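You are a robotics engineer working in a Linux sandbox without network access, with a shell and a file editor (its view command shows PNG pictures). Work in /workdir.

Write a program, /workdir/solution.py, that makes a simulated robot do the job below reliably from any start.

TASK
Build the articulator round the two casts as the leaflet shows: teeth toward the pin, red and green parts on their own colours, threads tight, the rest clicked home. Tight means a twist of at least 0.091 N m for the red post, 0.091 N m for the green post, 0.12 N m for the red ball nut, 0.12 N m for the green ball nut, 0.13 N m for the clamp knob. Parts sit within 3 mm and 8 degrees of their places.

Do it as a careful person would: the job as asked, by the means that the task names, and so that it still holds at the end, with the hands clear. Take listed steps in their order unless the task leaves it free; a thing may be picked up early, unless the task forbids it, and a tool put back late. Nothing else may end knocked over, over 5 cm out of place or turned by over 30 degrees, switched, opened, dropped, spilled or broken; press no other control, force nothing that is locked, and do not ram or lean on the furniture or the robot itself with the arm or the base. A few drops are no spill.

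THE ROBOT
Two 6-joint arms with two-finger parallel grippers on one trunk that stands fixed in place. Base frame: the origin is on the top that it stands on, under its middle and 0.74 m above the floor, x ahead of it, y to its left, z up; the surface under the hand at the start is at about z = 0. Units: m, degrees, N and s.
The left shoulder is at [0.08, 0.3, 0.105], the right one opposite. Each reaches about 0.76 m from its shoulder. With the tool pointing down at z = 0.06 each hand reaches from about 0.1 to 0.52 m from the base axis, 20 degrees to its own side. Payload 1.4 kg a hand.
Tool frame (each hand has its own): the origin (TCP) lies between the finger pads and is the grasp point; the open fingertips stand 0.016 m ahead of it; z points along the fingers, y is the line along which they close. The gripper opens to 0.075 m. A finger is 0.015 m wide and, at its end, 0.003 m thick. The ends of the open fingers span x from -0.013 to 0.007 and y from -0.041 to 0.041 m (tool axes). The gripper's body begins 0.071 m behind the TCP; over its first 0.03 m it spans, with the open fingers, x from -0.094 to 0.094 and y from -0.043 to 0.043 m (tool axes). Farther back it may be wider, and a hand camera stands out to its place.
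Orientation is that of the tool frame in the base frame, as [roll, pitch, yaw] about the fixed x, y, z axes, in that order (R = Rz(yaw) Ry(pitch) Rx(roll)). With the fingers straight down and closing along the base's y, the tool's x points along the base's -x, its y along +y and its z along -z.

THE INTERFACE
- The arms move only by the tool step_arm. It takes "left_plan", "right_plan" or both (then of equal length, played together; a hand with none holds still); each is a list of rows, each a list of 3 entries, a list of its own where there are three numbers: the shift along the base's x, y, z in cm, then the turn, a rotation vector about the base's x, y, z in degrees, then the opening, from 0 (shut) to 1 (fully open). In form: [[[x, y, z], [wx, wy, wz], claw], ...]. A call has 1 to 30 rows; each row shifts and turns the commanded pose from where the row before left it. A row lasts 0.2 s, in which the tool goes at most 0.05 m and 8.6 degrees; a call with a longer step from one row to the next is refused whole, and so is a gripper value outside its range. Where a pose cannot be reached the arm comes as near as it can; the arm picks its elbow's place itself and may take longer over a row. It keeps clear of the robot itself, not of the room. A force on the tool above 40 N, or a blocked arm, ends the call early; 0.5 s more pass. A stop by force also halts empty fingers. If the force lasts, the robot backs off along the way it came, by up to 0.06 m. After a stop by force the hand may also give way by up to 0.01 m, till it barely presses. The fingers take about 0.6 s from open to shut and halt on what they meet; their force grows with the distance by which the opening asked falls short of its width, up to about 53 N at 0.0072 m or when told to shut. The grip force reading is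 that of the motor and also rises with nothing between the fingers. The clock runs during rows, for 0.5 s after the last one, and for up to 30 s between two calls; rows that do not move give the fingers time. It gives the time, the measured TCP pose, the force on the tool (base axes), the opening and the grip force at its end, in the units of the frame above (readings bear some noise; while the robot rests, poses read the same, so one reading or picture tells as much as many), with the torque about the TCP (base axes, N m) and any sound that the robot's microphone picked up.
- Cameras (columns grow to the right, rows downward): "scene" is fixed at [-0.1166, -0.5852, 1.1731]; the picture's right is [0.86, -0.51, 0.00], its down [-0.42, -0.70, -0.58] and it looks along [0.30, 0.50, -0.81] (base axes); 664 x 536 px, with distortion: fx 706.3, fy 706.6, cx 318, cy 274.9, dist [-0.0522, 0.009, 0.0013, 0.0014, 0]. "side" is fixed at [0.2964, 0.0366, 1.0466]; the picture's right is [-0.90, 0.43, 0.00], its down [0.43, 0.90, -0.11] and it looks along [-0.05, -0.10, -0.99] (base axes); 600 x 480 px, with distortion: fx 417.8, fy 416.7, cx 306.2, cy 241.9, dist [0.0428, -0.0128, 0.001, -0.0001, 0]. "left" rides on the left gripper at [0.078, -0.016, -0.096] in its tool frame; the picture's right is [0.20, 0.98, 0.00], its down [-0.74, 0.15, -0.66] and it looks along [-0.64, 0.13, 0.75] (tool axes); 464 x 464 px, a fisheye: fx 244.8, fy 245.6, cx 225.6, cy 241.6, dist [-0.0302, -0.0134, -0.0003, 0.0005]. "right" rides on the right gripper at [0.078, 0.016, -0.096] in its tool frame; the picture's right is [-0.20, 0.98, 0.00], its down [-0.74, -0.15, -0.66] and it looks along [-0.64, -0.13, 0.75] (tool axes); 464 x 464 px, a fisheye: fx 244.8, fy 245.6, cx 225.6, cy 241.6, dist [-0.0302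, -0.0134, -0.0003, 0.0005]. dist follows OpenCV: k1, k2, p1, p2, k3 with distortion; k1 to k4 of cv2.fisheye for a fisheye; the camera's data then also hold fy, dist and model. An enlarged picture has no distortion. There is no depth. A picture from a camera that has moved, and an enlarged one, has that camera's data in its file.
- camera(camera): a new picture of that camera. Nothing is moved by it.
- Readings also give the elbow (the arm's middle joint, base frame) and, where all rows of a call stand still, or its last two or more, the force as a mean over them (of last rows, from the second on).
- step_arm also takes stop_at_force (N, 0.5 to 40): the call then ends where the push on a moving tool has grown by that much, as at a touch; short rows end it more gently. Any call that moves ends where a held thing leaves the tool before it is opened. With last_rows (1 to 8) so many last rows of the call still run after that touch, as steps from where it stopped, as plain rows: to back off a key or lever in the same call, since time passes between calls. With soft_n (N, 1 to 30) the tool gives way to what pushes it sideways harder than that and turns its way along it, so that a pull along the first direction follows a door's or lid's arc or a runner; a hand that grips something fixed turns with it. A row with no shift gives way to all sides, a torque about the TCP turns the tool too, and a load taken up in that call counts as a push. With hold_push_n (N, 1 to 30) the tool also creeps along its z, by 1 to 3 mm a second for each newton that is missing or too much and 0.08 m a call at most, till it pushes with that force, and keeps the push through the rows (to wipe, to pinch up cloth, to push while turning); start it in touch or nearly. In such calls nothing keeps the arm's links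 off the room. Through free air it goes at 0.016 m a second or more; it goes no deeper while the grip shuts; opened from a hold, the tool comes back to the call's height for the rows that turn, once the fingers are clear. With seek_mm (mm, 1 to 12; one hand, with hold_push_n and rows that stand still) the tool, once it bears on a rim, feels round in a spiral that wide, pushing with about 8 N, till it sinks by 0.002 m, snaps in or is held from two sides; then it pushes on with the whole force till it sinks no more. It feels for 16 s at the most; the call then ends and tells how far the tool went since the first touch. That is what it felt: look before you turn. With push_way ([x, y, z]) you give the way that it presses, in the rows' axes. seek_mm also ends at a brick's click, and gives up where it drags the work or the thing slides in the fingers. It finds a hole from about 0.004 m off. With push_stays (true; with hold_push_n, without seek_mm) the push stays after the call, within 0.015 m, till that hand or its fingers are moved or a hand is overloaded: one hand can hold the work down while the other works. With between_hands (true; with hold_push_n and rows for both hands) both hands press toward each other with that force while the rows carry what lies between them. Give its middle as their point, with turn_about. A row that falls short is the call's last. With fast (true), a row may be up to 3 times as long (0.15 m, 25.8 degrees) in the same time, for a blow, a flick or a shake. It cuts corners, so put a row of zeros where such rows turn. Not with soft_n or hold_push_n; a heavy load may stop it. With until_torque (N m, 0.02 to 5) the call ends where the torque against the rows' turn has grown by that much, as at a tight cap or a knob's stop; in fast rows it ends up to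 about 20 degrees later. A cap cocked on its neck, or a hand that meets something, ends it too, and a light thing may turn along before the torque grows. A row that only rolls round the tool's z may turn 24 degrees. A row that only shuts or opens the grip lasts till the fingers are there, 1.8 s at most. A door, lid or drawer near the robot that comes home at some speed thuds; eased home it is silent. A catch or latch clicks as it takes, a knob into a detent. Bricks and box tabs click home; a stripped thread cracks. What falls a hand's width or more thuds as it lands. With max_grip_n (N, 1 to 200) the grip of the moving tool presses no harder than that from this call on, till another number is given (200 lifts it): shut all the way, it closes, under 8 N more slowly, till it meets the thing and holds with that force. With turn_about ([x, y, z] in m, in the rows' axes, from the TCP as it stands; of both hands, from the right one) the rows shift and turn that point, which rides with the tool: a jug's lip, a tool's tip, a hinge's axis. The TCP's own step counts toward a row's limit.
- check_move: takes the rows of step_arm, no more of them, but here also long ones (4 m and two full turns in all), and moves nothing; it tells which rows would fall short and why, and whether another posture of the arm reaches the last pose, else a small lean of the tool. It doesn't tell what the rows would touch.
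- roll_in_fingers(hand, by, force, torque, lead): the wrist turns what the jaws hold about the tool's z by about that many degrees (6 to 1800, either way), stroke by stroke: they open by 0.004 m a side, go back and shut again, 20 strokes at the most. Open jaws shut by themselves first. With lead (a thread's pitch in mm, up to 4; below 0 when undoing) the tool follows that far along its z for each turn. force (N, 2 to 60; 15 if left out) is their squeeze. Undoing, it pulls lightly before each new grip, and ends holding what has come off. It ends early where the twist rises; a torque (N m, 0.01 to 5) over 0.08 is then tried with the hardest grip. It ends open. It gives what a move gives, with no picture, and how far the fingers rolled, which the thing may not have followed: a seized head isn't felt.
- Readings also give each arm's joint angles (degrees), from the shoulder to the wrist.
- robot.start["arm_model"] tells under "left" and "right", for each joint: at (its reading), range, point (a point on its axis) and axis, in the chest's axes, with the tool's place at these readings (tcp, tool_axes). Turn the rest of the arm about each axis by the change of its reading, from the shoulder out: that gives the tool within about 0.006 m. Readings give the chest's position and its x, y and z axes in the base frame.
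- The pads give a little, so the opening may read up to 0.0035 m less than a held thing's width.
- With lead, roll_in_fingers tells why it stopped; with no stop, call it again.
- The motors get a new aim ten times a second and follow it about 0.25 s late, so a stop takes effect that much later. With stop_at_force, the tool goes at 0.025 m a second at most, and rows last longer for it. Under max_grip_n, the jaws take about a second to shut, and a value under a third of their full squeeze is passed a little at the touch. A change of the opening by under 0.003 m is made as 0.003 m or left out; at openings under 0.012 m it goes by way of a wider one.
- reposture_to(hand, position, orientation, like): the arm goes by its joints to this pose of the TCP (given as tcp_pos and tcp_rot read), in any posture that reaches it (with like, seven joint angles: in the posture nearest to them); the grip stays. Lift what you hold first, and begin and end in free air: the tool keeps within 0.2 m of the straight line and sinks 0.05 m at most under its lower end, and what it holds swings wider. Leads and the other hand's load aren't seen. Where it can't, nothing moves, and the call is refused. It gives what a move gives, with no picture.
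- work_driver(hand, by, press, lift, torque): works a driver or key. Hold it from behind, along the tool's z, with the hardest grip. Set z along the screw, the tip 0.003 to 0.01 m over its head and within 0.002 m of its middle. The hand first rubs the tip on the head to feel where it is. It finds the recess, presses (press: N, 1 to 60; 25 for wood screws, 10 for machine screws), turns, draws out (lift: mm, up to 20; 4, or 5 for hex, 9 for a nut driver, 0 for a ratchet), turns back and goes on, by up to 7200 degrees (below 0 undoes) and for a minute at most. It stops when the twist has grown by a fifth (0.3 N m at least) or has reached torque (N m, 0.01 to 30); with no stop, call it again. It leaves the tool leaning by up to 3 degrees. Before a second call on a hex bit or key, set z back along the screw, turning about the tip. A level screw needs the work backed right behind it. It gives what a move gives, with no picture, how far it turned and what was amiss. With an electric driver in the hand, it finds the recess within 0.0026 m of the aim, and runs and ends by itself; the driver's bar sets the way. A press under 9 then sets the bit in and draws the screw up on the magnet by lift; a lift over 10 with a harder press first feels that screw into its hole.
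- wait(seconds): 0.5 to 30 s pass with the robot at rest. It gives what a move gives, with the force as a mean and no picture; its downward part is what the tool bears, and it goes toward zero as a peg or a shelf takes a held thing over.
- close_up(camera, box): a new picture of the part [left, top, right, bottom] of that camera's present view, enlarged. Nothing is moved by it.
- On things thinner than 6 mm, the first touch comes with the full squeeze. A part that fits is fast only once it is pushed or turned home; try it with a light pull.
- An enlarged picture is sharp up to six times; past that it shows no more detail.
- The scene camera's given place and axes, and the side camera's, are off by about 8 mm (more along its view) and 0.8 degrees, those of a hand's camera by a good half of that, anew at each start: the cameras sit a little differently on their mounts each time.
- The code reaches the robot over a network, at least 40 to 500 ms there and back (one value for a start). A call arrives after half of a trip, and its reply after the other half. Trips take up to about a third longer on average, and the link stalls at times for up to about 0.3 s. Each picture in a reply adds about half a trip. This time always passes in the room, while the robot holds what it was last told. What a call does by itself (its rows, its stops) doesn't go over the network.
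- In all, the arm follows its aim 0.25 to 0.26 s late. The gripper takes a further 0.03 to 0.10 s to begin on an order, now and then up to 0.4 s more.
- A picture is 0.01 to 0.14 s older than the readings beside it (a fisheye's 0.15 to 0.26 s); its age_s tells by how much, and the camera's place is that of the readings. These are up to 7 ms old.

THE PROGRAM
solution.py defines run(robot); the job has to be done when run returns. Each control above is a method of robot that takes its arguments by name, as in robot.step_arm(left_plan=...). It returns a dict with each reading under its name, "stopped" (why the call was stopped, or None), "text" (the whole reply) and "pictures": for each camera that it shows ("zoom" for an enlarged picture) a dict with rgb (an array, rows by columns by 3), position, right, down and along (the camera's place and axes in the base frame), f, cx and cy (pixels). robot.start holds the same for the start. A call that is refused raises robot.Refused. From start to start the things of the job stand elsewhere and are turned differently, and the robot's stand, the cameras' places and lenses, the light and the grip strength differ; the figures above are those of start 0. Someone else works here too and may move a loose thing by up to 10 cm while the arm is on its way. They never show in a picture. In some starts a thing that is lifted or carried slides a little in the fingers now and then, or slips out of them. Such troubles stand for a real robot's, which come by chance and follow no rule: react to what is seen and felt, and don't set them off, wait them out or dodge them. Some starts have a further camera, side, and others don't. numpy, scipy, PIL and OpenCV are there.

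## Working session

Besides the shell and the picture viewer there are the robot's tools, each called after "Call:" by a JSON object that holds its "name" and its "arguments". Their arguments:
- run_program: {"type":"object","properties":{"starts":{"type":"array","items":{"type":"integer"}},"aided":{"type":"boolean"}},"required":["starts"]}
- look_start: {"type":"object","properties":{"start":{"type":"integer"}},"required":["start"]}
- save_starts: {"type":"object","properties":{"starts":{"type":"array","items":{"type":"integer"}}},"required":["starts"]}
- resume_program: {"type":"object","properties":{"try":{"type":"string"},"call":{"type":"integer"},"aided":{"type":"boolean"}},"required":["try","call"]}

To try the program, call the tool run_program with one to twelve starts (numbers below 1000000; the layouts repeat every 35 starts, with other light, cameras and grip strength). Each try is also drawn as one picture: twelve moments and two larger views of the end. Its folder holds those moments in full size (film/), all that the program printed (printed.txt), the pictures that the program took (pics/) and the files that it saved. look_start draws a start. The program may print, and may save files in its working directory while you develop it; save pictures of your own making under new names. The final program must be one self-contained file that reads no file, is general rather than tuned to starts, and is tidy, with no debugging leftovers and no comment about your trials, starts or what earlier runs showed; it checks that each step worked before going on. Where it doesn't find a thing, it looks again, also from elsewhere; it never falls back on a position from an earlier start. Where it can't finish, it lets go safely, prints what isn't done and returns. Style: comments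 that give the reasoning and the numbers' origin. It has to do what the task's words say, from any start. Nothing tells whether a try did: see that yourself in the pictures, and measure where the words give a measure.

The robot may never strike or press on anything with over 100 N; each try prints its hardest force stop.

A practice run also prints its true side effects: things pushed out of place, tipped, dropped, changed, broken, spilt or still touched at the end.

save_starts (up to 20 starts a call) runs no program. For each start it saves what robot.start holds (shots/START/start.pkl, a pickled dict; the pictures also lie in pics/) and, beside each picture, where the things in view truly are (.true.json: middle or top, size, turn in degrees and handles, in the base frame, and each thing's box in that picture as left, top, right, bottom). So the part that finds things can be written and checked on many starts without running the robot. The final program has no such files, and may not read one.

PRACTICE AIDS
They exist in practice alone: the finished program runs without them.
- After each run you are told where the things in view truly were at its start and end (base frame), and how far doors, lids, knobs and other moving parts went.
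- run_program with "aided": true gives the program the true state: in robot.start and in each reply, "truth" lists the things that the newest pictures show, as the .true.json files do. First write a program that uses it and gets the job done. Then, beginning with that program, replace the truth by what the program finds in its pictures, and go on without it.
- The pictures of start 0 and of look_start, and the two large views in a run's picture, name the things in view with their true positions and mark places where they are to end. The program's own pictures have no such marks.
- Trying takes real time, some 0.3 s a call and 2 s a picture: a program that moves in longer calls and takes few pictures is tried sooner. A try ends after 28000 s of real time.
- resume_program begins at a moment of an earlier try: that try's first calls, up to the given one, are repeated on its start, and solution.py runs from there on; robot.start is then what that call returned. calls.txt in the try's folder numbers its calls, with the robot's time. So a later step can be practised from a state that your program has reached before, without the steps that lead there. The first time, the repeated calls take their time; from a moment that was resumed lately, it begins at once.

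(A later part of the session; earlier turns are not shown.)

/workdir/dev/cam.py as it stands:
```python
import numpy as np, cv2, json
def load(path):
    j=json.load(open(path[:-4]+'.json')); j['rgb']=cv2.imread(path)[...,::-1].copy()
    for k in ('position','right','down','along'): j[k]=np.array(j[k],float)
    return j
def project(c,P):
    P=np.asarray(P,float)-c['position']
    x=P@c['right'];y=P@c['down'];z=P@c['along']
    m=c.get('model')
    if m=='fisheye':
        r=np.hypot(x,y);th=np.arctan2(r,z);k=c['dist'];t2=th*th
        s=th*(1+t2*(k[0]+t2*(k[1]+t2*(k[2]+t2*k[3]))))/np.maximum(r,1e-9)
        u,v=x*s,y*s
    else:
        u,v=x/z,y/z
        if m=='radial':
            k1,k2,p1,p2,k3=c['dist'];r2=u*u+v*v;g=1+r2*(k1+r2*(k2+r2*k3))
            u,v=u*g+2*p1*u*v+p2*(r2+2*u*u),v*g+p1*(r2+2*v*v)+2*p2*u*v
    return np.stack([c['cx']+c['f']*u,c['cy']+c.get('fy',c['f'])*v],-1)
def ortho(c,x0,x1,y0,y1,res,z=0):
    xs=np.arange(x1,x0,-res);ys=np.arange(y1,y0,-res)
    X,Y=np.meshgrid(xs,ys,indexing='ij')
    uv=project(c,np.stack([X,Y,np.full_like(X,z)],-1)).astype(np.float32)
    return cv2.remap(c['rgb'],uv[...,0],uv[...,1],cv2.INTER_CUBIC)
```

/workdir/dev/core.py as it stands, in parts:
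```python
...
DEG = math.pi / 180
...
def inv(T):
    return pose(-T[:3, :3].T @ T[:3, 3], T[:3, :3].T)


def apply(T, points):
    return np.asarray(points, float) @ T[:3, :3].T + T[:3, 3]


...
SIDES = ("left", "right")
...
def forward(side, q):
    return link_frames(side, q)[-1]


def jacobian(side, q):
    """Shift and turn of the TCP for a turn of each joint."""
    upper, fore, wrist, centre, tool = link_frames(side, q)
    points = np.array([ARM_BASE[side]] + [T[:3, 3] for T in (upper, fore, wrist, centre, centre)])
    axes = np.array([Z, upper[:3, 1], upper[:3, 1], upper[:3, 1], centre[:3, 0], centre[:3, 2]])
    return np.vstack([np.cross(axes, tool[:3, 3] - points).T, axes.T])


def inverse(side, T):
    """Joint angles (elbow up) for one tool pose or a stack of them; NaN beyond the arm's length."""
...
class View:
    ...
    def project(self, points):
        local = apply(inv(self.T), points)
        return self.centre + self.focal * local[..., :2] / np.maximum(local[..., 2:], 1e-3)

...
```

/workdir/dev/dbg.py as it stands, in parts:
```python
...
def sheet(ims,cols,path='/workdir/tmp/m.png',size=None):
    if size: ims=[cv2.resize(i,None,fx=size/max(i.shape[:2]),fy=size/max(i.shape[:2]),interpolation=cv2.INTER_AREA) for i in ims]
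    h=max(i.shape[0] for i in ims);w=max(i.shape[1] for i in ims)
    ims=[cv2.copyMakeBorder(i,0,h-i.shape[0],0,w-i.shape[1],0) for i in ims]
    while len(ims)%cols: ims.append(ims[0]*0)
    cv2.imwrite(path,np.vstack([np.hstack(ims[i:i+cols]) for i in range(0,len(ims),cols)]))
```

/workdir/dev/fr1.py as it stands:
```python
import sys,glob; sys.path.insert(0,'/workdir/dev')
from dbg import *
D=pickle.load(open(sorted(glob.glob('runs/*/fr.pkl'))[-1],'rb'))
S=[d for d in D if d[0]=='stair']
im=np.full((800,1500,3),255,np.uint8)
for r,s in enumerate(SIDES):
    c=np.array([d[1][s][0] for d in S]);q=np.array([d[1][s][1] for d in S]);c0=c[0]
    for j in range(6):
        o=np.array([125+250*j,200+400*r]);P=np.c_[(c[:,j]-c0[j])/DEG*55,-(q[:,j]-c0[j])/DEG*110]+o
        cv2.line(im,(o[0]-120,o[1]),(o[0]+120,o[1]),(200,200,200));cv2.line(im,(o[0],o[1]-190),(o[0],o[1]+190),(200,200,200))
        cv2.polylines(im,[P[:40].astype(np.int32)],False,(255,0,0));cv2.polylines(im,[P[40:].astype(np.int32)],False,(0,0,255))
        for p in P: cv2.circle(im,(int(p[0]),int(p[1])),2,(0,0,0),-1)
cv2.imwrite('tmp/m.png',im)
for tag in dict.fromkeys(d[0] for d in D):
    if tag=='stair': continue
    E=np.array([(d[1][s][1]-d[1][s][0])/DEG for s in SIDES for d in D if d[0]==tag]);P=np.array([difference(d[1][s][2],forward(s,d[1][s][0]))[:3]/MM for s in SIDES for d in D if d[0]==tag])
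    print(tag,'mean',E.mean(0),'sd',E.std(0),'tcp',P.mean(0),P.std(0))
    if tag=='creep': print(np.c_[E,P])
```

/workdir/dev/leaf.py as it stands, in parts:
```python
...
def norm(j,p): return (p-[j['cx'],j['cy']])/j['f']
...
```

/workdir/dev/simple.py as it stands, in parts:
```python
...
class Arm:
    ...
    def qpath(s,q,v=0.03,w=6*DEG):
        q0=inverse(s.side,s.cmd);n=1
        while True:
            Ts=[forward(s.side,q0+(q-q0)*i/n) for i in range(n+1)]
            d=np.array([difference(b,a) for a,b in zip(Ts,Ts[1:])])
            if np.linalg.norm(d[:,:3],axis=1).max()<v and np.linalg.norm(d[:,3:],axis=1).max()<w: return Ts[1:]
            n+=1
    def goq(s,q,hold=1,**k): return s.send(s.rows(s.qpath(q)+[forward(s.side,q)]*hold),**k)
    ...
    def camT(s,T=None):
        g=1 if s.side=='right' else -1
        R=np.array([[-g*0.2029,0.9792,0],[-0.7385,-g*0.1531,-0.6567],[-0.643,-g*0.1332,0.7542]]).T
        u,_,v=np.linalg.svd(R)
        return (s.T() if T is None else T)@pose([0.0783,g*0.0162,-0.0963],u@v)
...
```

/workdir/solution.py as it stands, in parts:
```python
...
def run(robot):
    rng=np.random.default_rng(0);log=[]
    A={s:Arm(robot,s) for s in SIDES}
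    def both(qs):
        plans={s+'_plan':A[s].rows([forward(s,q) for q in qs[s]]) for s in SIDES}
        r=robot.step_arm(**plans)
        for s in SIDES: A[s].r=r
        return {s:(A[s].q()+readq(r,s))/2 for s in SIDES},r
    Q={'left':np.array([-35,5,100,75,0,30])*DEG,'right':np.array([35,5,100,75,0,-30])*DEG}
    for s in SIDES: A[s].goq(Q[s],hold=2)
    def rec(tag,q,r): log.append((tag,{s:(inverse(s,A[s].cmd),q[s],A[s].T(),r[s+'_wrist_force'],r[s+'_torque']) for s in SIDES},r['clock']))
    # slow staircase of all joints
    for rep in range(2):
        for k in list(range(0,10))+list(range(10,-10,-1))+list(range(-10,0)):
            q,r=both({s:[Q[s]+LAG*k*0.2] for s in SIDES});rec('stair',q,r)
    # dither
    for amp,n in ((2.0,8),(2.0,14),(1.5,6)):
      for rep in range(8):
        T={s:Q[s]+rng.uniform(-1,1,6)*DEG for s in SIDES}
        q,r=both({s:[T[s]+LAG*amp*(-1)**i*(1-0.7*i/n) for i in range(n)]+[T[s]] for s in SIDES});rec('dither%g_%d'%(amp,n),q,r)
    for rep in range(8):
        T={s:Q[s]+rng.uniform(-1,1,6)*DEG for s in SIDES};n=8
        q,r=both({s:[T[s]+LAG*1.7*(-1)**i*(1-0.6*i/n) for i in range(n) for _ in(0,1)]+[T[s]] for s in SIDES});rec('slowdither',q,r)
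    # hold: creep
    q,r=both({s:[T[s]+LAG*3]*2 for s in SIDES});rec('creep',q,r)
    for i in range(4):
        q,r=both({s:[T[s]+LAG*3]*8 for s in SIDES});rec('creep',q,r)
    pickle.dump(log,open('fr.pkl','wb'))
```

View /workdir/tmp/m.png

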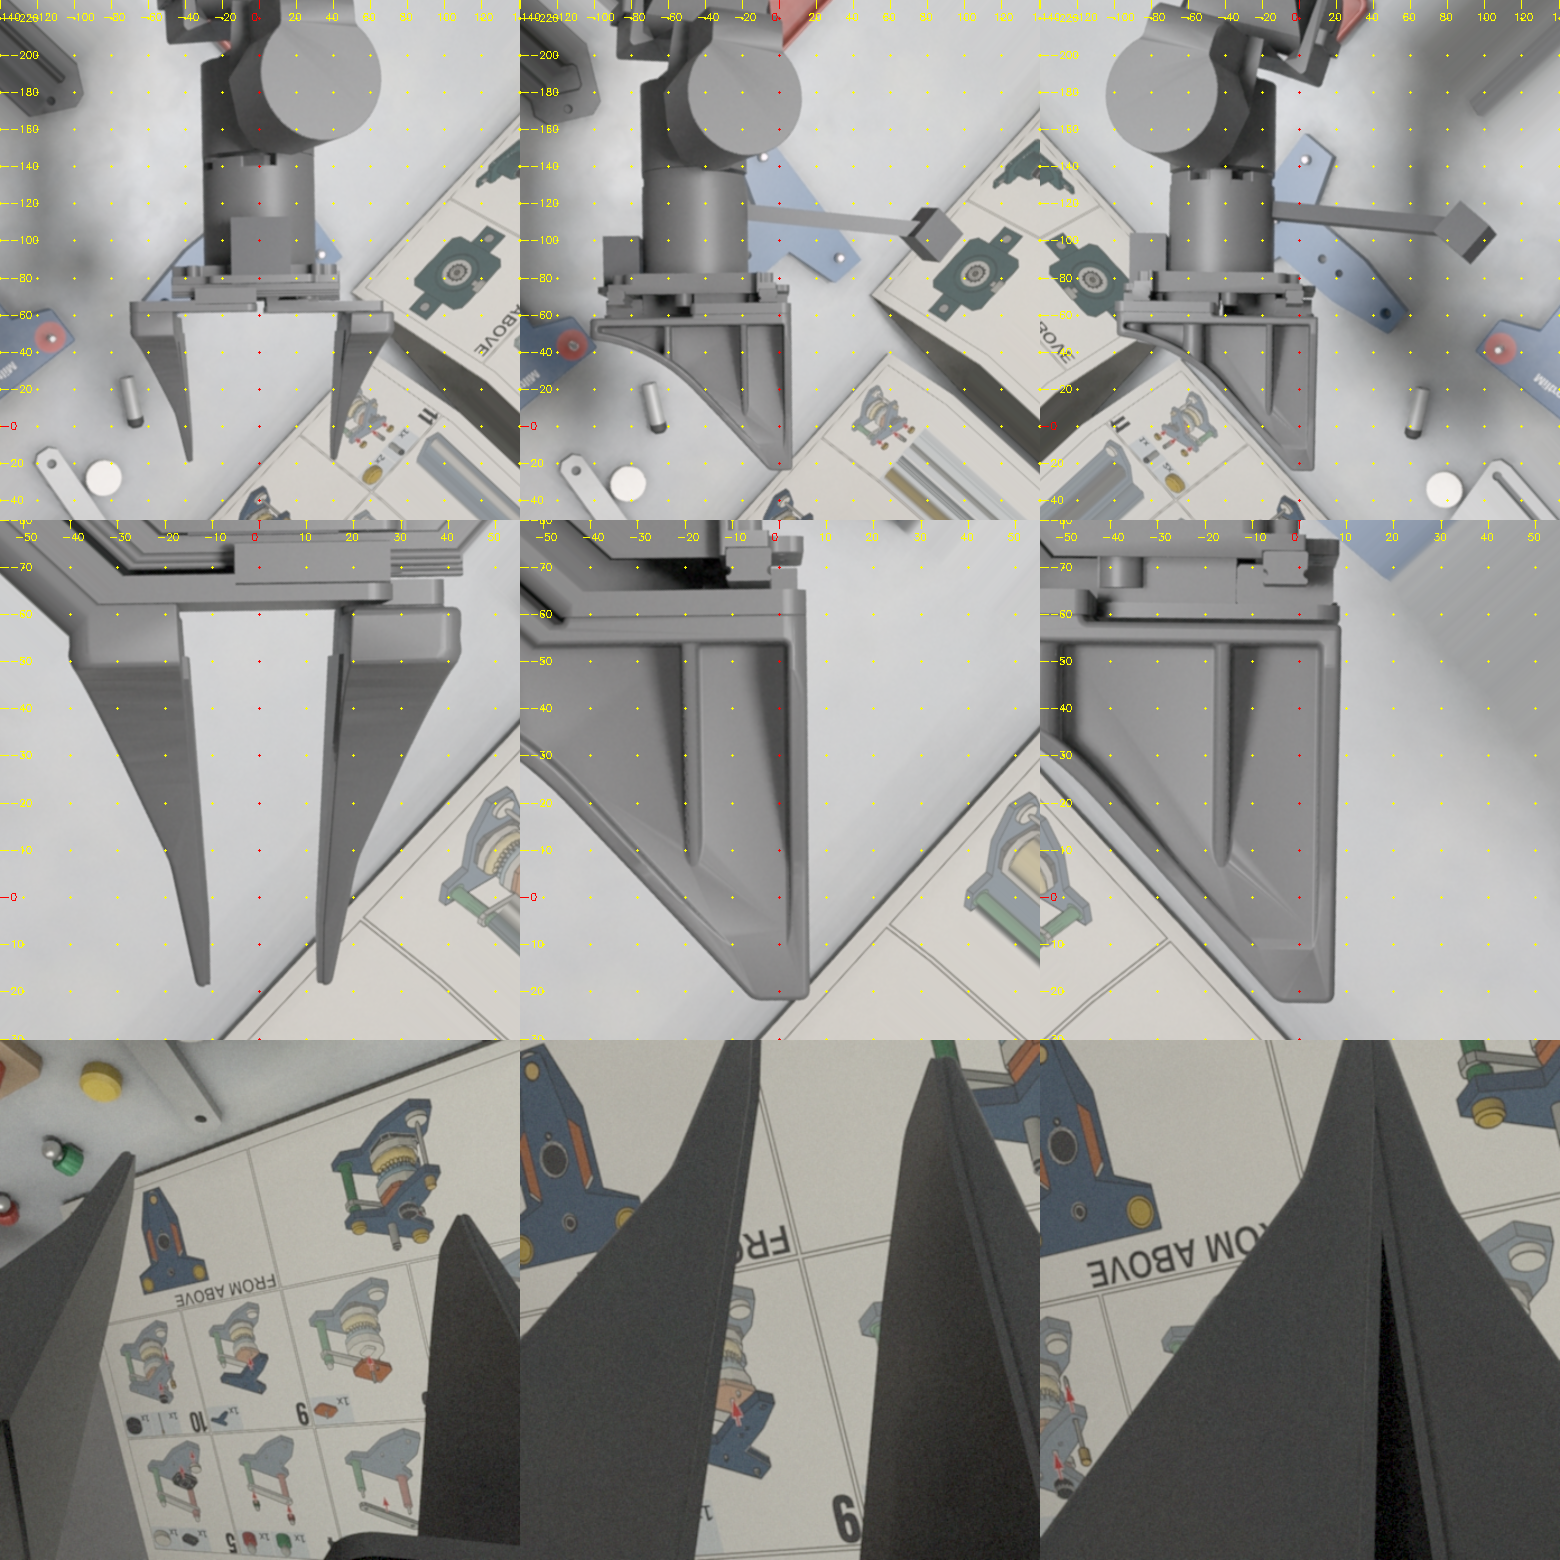

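```bash
cd /workdir; sed -i 's/^LAG=.*/LAG=np.array([.35,.7,-1.,.9,.95,.8])*DEG/; s/((2.0,8),(2.0,14),(1.5,6))/((1.8,8),(1.8,14),(1.4,6))/' solution.py
```

```text
(no output)
```

Call:
{"name": "run_program", "arguments": {"starts": [20], "aided": true}}

```text
start 20: the program ran to its end; ended at 174 s after 119 calls; force stops 0; side effects: none; picture: runs/010_start20/film.png
truly, at the start (base frame, m): lower articulator frame middle [0.218, -0.023, 0.014], turned -98.0 degrees; black mounting plate middle [0.148, 0.153, 0.007], turned 148.0 degrees; yellow lower cast middle [-0.014, 0.152, 0.017], turned -15.0 degrees; blue upper cast middle [0.24, -0.185, 0.021], turned 109.0 degrees; orange mounting plate middle [0.054, -0.137, 0.015], turned 156.0 degrees; cross bar middle [0.405, -0.06, 0.004], turned -12.0 degrees; upper articulator frame middle [0.337, 0.158, 0.01], turned -6.0 degrees; guide pin middle [0.364, -0.304, 0.061], turned -90.0 degrees; pin table middle [0.393, -0.031, 0.005], turned -119.0 degrees; red post middle [0.364, -0.136, 0.05], turned -90.0 degrees; green post middle [0.364, -0.178, 0.05], turned -90.0 degrees; red ball nut middle [0.459, -0.264, 0.009], turned 139.0 degrees; green ball nut middle [0.436, -0.171, 0.009], turned -177.0 degrees; clamp knob middle [0.151, -0.251, 0.007], turned 129.0 degrees; joint cap middle [0.238, -0.259, 0.006], turned 161.0 degrees; joint cap middle [0.406, -0.101, 0.006], turned 59.0 degrees
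truly, at the end (base frame, m): lower articulator frame middle [0.218, -0.023, 0.014], turned -98.0 degrees; black mounting plate middle [0.148, 0.153, 0.007], turned 148.0 degrees; yellow lower cast middle [-0.014, 0.152, 0.017], turned -15.0 degrees; blue upper cast middle [0.24, -0.185, 0.021], turned 109.0 degrees; orange mounting plate middle [0.054, -0.137, 0.015], turned 156.0 degrees; cross bar middle [0.405, -0.06, 0.004], turned -12.0 degrees; upper articulator frame middle [0.337, 0.158, 0.01], turned -6.0 degrees; guide pin middle [0.364, -0.304, 0.061], turned -90.0 degrees; pin table middle [0.393, -0.031, 0.005], turned -119.0 degrees; red post middle [0.364, -0.136, 0.05], turned -90.0 degrees; green post middle [0.364, -0.178, 0.05], turned -90.0 degrees; red ball nut middle [0.459, -0.264, 0.009], turned 139.0 degrees; green ball nut middle [0.436, -0.171, 0.009], turned -177.0 degrees; clamp knob middle [0.151, -0.251, 0.007], turned 129.0 degrees; joint cap middle [0.238, -0.259, 0.006], turned 161.0 degrees; joint cap middle [0.406, -0.101, 0.006], turned 59.0 degrees
```

```bash
cd /workdir; python3 dev/fr1.py
```

```text
dither1.8_8 mean [-0.05  0.05  0.07 -0.05  0.03 -0.05] sd [0.22 0.5  0.3  0.24 0.3  0.36] tcp [-0.2  -0.32 -0.58] [1.59 1.19 2.2 ]
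dither1.8_14 mean [-0.06  0.2   0.03  0.05  0.07  0.06] sd [0.21 0.47 0.27 0.17 0.28 0.32] tcp [-0.16 -0.28 -0.96] [1.25 1.25 2.28]
dither1.4_6 mean [-0.    0.12  0.18 -0.01 -0.05  0.06] sd [0.28 0.47 0.43 0.32 0.39 0.47] tcp [-0.84  0.27 -1.22] [1.88 1.89 2.25]
slowdither mean [ 0.12  0.13  0.28 -0.17 -0.02  0.06] sd [0.09 0.2  0.11 0.05 0.12 0.1 ] tcp [-0.77  0.78 -1.76] [0.3  0.41 0.73]
creep mean [-0.31 -0.93  1.13 -0.86 -0.83 -0.73] sd [0.07 0.14 0.14 0.11 0.09 0.05] tcp [-1.53  0.69 -1.02] [0.24 0.53 0.56]
[[-0.41 -1.28  1.53 -1.15 -0.74 -0.85 -2.05  1.23 -1.02]
 [-0.38 -0.99  1.14 -0.77 -0.71 -0.73 -1.85  1.23 -0.52]
 [-0.35 -0.99  1.13 -0.78 -0.75 -0.75 -1.65  1.13 -0.42]
 [-0.34 -0.97  1.1  -0.77 -0.75 -0.74 -1.45  1.13 -0.32]
 [-0.32 -0.91  1.02 -0.75 -0.75 -0.72 -1.25  1.23 -0.22]
 [-0.29 -0.84  1.18 -0.88 -0.92 -0.74 -1.52 -0.18 -1.75]
 [-0.28 -0.82  1.08 -0.85 -0.92 -0.73 -1.42  0.02 -1.55]
 [-0.28 -0.84  1.08 -0.88 -0.94 -0.73 -1.32  0.22 -1.45]
 [-0.22 -0.84  1.05 -0.89 -0.94 -0.72 -1.42  0.32 -1.55]
 [-0.18 -0.79  1.03 -0.89 -0.9  -0.64 -1.32  0.52 -1.35]]
```

```bash
cd /workdir; python3 -c "
import cv2;im=cv2.imread('tmp/m.png');cv2.imwrite('tmp/m.png',cv2.resize(im,None,fx=.7,fy=.7,interpolation=cv2.INTER_AREA))"
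```

```text
(no output)
```

View /workdir/tmp/m.png

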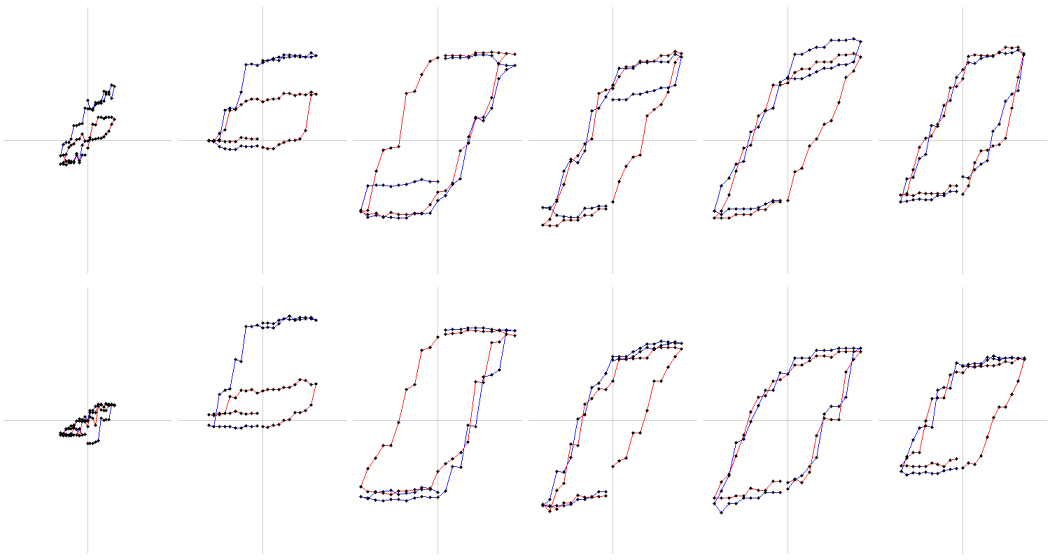

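```bash
cd /workdir; python3 - <<'EOF'
import sys,glob; sys.path.insert(0,'/workdir/dev')
from dbg import *
D=pickle.load(open(sorted(glob.glob('runs/*/fr.pkl'))[-1],'rb'))
for s in SIDES:
    E=np.array([d[1][s][0]-d[1][s][1] for d in D]);tau=np.array([jacobian(s,d[1][s][1]).T@np.r_[d[1][s][3],d[1][s][4]] for d in D])
    for j in range(6):
        k=np.polyfit(E[:,j],tau[:,j],1);print(s,j,k,(tau[:,j]-np.polyval(k,E[:,j])).std().round(3))
EOF
cat > solution.py <<'EOF'
import sys; sys.path.insert(0,'/workdir/dev')
from simple import *
DQ={'left':np.array([-1.1,-0.3,1.2,-2.3,-0.8,4.0])*DEG,'right':np.array([-0.45,0.3,1.2,-0.1,1.1,2.7])*DEG}
def lens_px(lens,p):
    return C.project(dict(lens,position=np.zeros(3),right=X,down=Y,along=Z),p)
def zoom(a,pts):
    T=a.camT(forward(a.side,a.q()+DQ[a.side]));p=apply(inv(T),pts)
    if (p[:,2]<0.03).any(): return None
    u=p[:,:2]/p[:,2:];lo,hi=u.min(0),u.max(0);m=(lo+hi)/2
    if m[1]>0.08 or np.hypot(*m)>1.15: return None
    c=lens_px(a.lens,np.r_[m,1]);h=max(hi-lo)/2*245/(1+m@m)*0.95
    h=max(h,14)
    if min(c-h)<0 or max(c+h)>463: return None
    return a.robot.close_up(camera=a.side,box=[int(c[0]-h),int(c[1]-h),int(c[0]+h),int(c[1]+h)])['pictures']['zoom']
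def run(robot):
    th=list(robot.start['truth'])+[dict(name='support pin',centre=[0.265,-0.095,0.006],size=[.04,.04,.04],yaw=0,tilt=90)]
    log=[];rng=np.random.default_rng(2)
    for side in SIDES:
        a=Arm(robot,side);home=inverse(side,a.cmd);g=1 if side=='right' else -1
        for qq in ([55,-25,115,65,0,0],[35,0,90,75,0,100],[35,5,90,70,0,-100],[0,10,85,75,0,0],[55,10,85,75,0,0],[70,-30,125,30,0,20],[10,-35,130,30,0,-20],[25,5,85,80,15,110],[0,-10,100,70,0,60]):
            q=np.array(qq)*DEG*[g,1,1,1,g,g]
            if min(t[2,3] for t in a.qpath(q))<0.1: print('low',qq);continue
            q0=a.q();a.goq(q,hold=2);pics={}
            cp=a.camT()[:3,3]
            for i,t in enumerate(th):
                c=np.array(t['centre']);r=max(t['size'])*0.55+0.012
                if np.linalg.norm(c-cp)>(0.36 if i else 0.45): continue
                hz=t['size'][2]/2+.008
                if t['size'][2]>0.07: r=0.02
                p=zoom(a,c+np.array([[r*np.cos(w),r*np.sin(w),z] for w in np.arange(8)*np.pi/4 for z in(-hz,hz)]))
                if p is not None: pics[i]=p
            log.append(dict(side=side,q0=q0,q=a.q(),pics=pics));print(side,qq,list(pics))
        home[2]-=5*DEG;a.goq(home)
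    pickle.dump((th,log),open('parts.pkl','wb'))
EOF
```

```text
left 0 [-24.84  -0.03] 0.16
left 1 [24.84  0.17] 0.29
left 2 [-110.1    -0.38] 0.445
left 3 [78.2 -0.2] 0.471
left 4 [10.84  0.03] 0.124
left 5 [-14.84   0.  ] 0.083
right 0 [-53.54  -0.  ] 0.177
right 1 [26.07  0.25] 0.301
right 2 [-117.31   -0.24] 0.531
right 3 [85.99 -0.22] 0.466
right 4 [2.6 0. ] 0.134
right 5 [-0.33 -0.01] 0.056
```

Call:
{"name": "run_program", "arguments": {"starts": [28], "aided": true}}

```text
start 28: the program ran to its end; ended at 130 s after 95 calls; force stops 0; side effects: none; picture: runs/011_start28/film.png
truly, at the start (base frame, m): lower articulator frame middle [0.3, 0.03, 0.014], turned -90.0 degrees; black mounting plate middle [0.112, 0.104, 0.007], turned 166.0 degrees; yellow lower cast middle [0.172, 0.261, 0.017], turned 21.0 degrees; blue upper cast middle [0.159, -0.215, 0.021], turned -145.0 degrees; orange mounting plate middle [0.171, -0.074, 0.015], turned 49.0 degrees; cross bar middle [0.482, -0.174, 0.004], turned 90.0 degrees; upper articulator frame middle [0.375, 0.215, 0.01], turned -98.0 degrees; guide pin middle [0.417, -0.243, 0.061], turned -92.0 degrees; pin table middle [0.204, 0.129, 0.005], turned 46.0 degrees; red post middle [0.416, -0.076, 0.05], turned -89.0 degrees; green post middle [0.416, -0.118, 0.05], turned -89.0 degrees; red ball nut middle [0.509, -0.274, 0.009], turned 104.0 degrees; green ball nut middle [0.47, -0.2, 0.012], turned -100.0 degrees; clamp knob middle [0.426, -0.017, 0.007], turned 44.0 degrees; joint cap middle [0.247, -0.208, 0.006], turned 126.0 degrees; joint cap middle [0.354, -0.08, 0.016], turned 37.0 degrees
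truly, at the end (base frame, m): lower articulator frame middle [0.3, 0.03, 0.014], turned -90.0 degrees; black mounting plate middle [0.112, 0.104, 0.007], turned 166.0 degrees; yellow lower cast middle [0.172, 0.261, 0.017], turned 21.0 degrees; blue upper cast middle [0.159, -0.215, 0.021], turned -145.0 degrees; orange mounting plate middle [0.171, -0.074, 0.015], turned 49.0 degrees; cross bar middle [0.482, -0.174, 0.004], turned 90.0 degrees; upper articulator frame middle [0.375, 0.215, 0.01], turned -98.0 degrees; guide pin middle [0.417, -0.243, 0.061], turned -92.0 degrees; pin table middle [0.204, 0.129, 0.005], turned 46.0 degrees; red post middle [0.416, -0.076, 0.05], turned -89.0 degrees; green post middle [0.416, -0.118, 0.05], turned -89.0 degrees; red ball nut middle [0.509, -0.274, 0.009], turned 104.0 degrees; green ball nut middle [0.47, -0.2, 0.012], turned -100.0 degrees; clamp knob middle [0.426, -0.017, 0.007], turned 44.0 degrees; joint cap middle [0.247, -0.208, 0.006], turned 126.0 degrees; joint cap middle [0.354, -0.08, 0.016], turned 37.0 degrees
left [55, -25, 115, 65, 0, 0] [0, 4, 8]
left [35, 0, 90, 75, 0, 100] [0, 8, 9, 13, 15]
left [35, 5, 90, 70, 0, -100] [0, 8, 13]
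left [0, 10, 85, 75, 0, 0] [6]
left [55, 10, 85, 75, 0, 0] [0, 4, 15, 16]
left [70, -30, 125, 30, 0, 20] [4, 16]
left [10, -35, 130, 30, 0, -20] []
left [25, 5, 85, 80, 15, 110] [6]
left [0, -10, 100, 70, 0, 60] []
right [55, -25, 115, 65, 0, 0] [0, 4, 7, 14, 15, 16]
right [35, 0, 90, 75, 0, 100] [4, 9, 10, 13, 14, 15, 16]
right [35, 5, 90, 70, 0, -100] [0, 9, 10, 12, 13, 14, 15, 16]
right [0, 10, 85, 75, 0, 0] [5, 7, 10, 11, 12]
right [55, 10, 85, 75, 0, 0] [0, 1, 4, 8, 9, 10, 13, 15, 16]
right [70, -30, 125, 30, 0, 20] [0, 8]
right [10, -35, 130, 30, 0, -20] [5, 7, 9, 10, 11, 12]
right [25, 5, 85, 80, 15, 110] [3, 5, 7, 10, 12, 14, 15]
right [0, -10, 100, 70, 0, 60] [5, 7, 11, 12]
```

```bash
cd /workdir; python3 - <<'EOF'
import sys,glob; sys.path.insert(0,'/workdir/dev')
from dbg import *
th,L=pickle.load(open('runs/011_start28/parts.pkl','rb'))
ims=[]
for i,n in ((0,1),(4,1),(5,1),(7,2),(8,1),(9,2),(11,1),(12,2),(13,2),(14,1),(16,3),(3,1),(6,1),(1,1)):
    P=[l['pics'][i] for l in L if i in l['pics']]
    P=P[::-1] if i in(0,) else P
    for p in P[::max(1,len(P)//n)][:n]: ims.append(p['rgb'][...,::-1])
sheet(ims,5,size=330)
EOF
```

```text
(no output)
```

View /workdir/tmp/m.png

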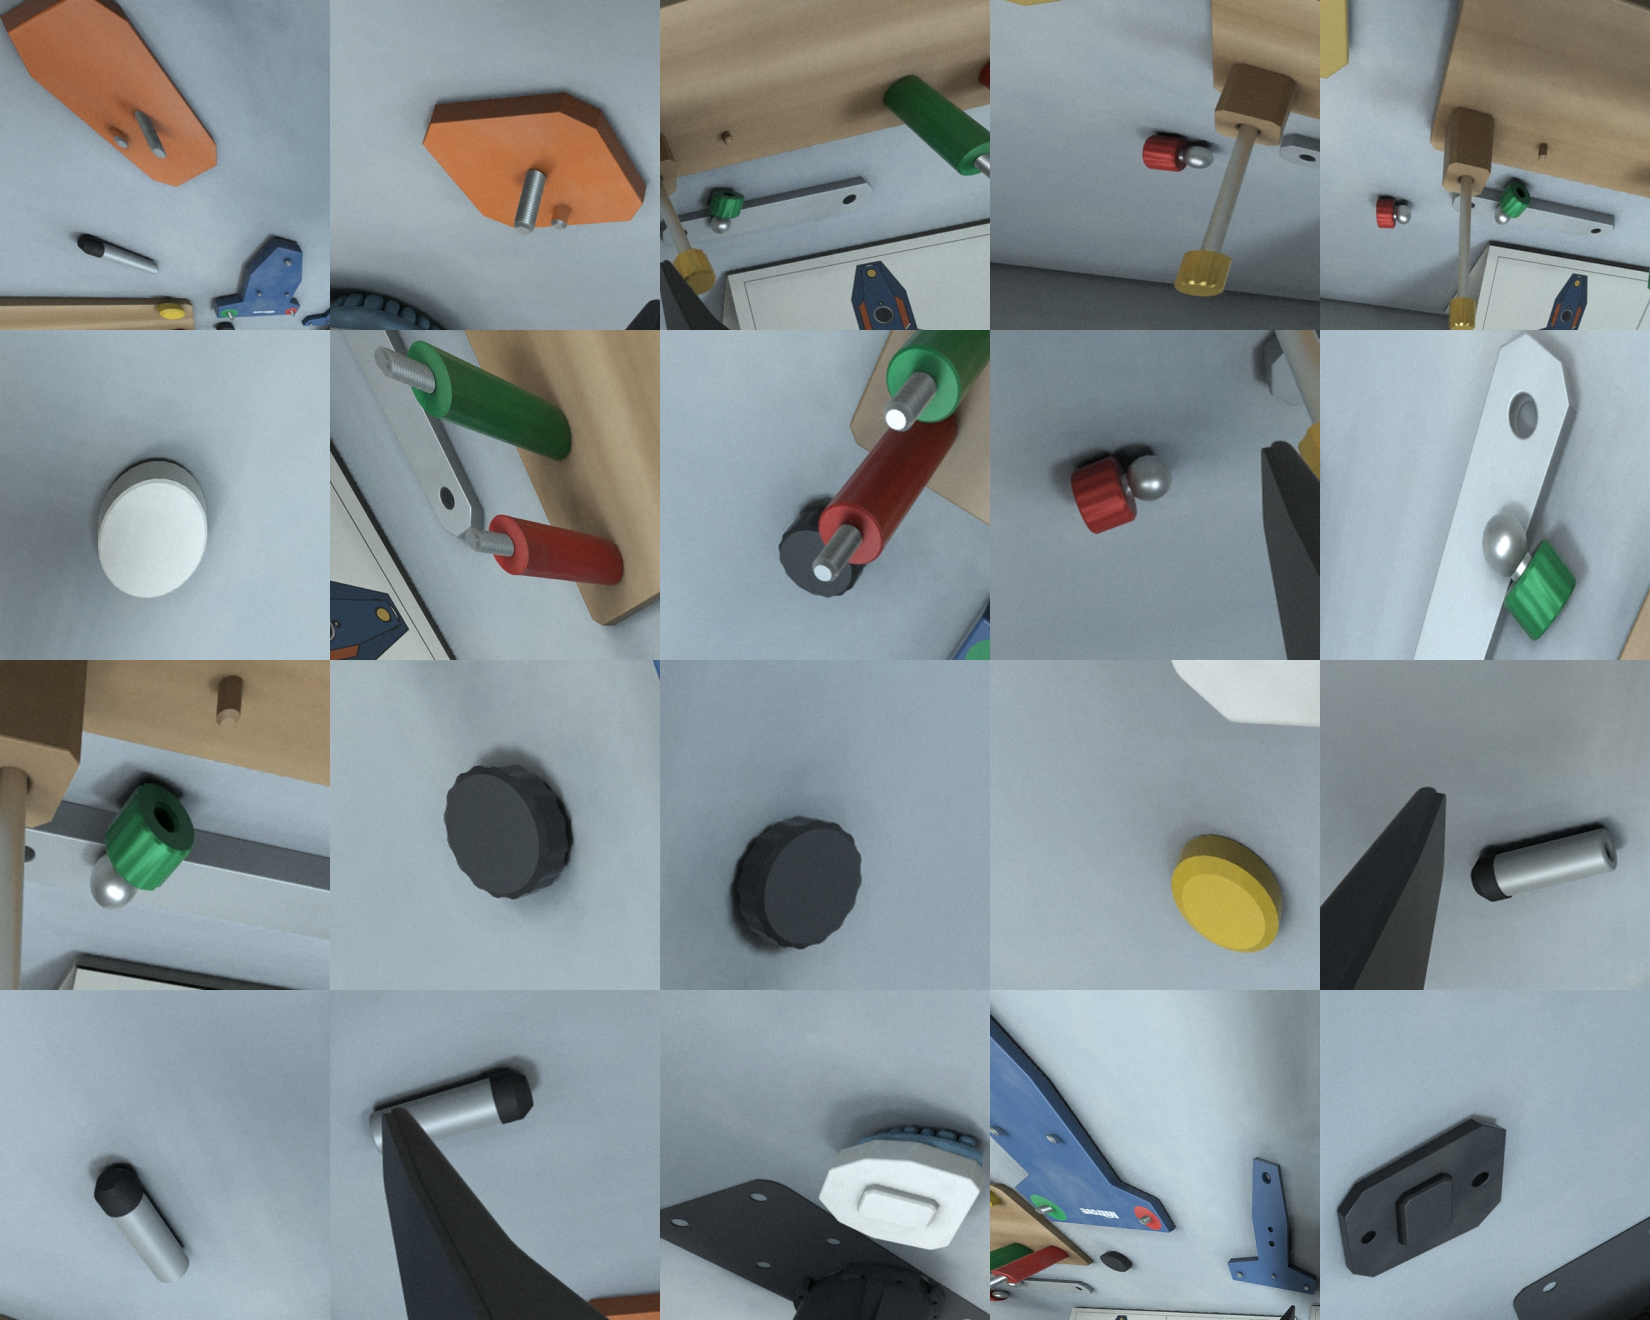

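```bash
cd /workdir && ls && ls src dev runs && wc -l src/* dev/*
```

```text
dev
pics
runs
shots
solution.py
src
start0
tmp
dev:
__pycache__
build.py
cal1.py
cal3.py
cam.py
core.py
dbg.py
fg1.py
fr1.py
kinfit.py
lay.py
leaf.py
mont.py
orth.py
sf1.py
shapefit.py
simple.py
v1.py

runs:
003_start0
004_start0
005_start0
006_start20
006_start6
007_start28
007_start63
008_start20
009_start20
010_start20
011_start28

src:
00_head.py
10_geom.py
20_kin.py
30_shape.py
32_parts.py
40_view.py
     13 src/00_head.py
     68 src/10_geom.py
     66 src/20_kin.py
    148 src/30_shape.py
     15 src/32_parts.py
    253 src/40_view.py
      0 dev/__pycache__
      4 dev/build.py
     23 dev/cal1.py
     29 dev/cal3.py
     24 dev/cam.py
    562 dev/core.py
     25 dev/dbg.py
     20 dev/fg1.py
     18 dev/fr1.py
     18 dev/kinfit.py
     11 dev/lay.py
     21 dev/leaf.py
     11 dev/mont.py
     21 dev/orth.py
     20 dev/sf1.py
     32 dev/shapefit.py
     45 dev/simple.py
     14 dev/v1.py
   1461 totalwc: dev/__pycache__: Is a directory
```

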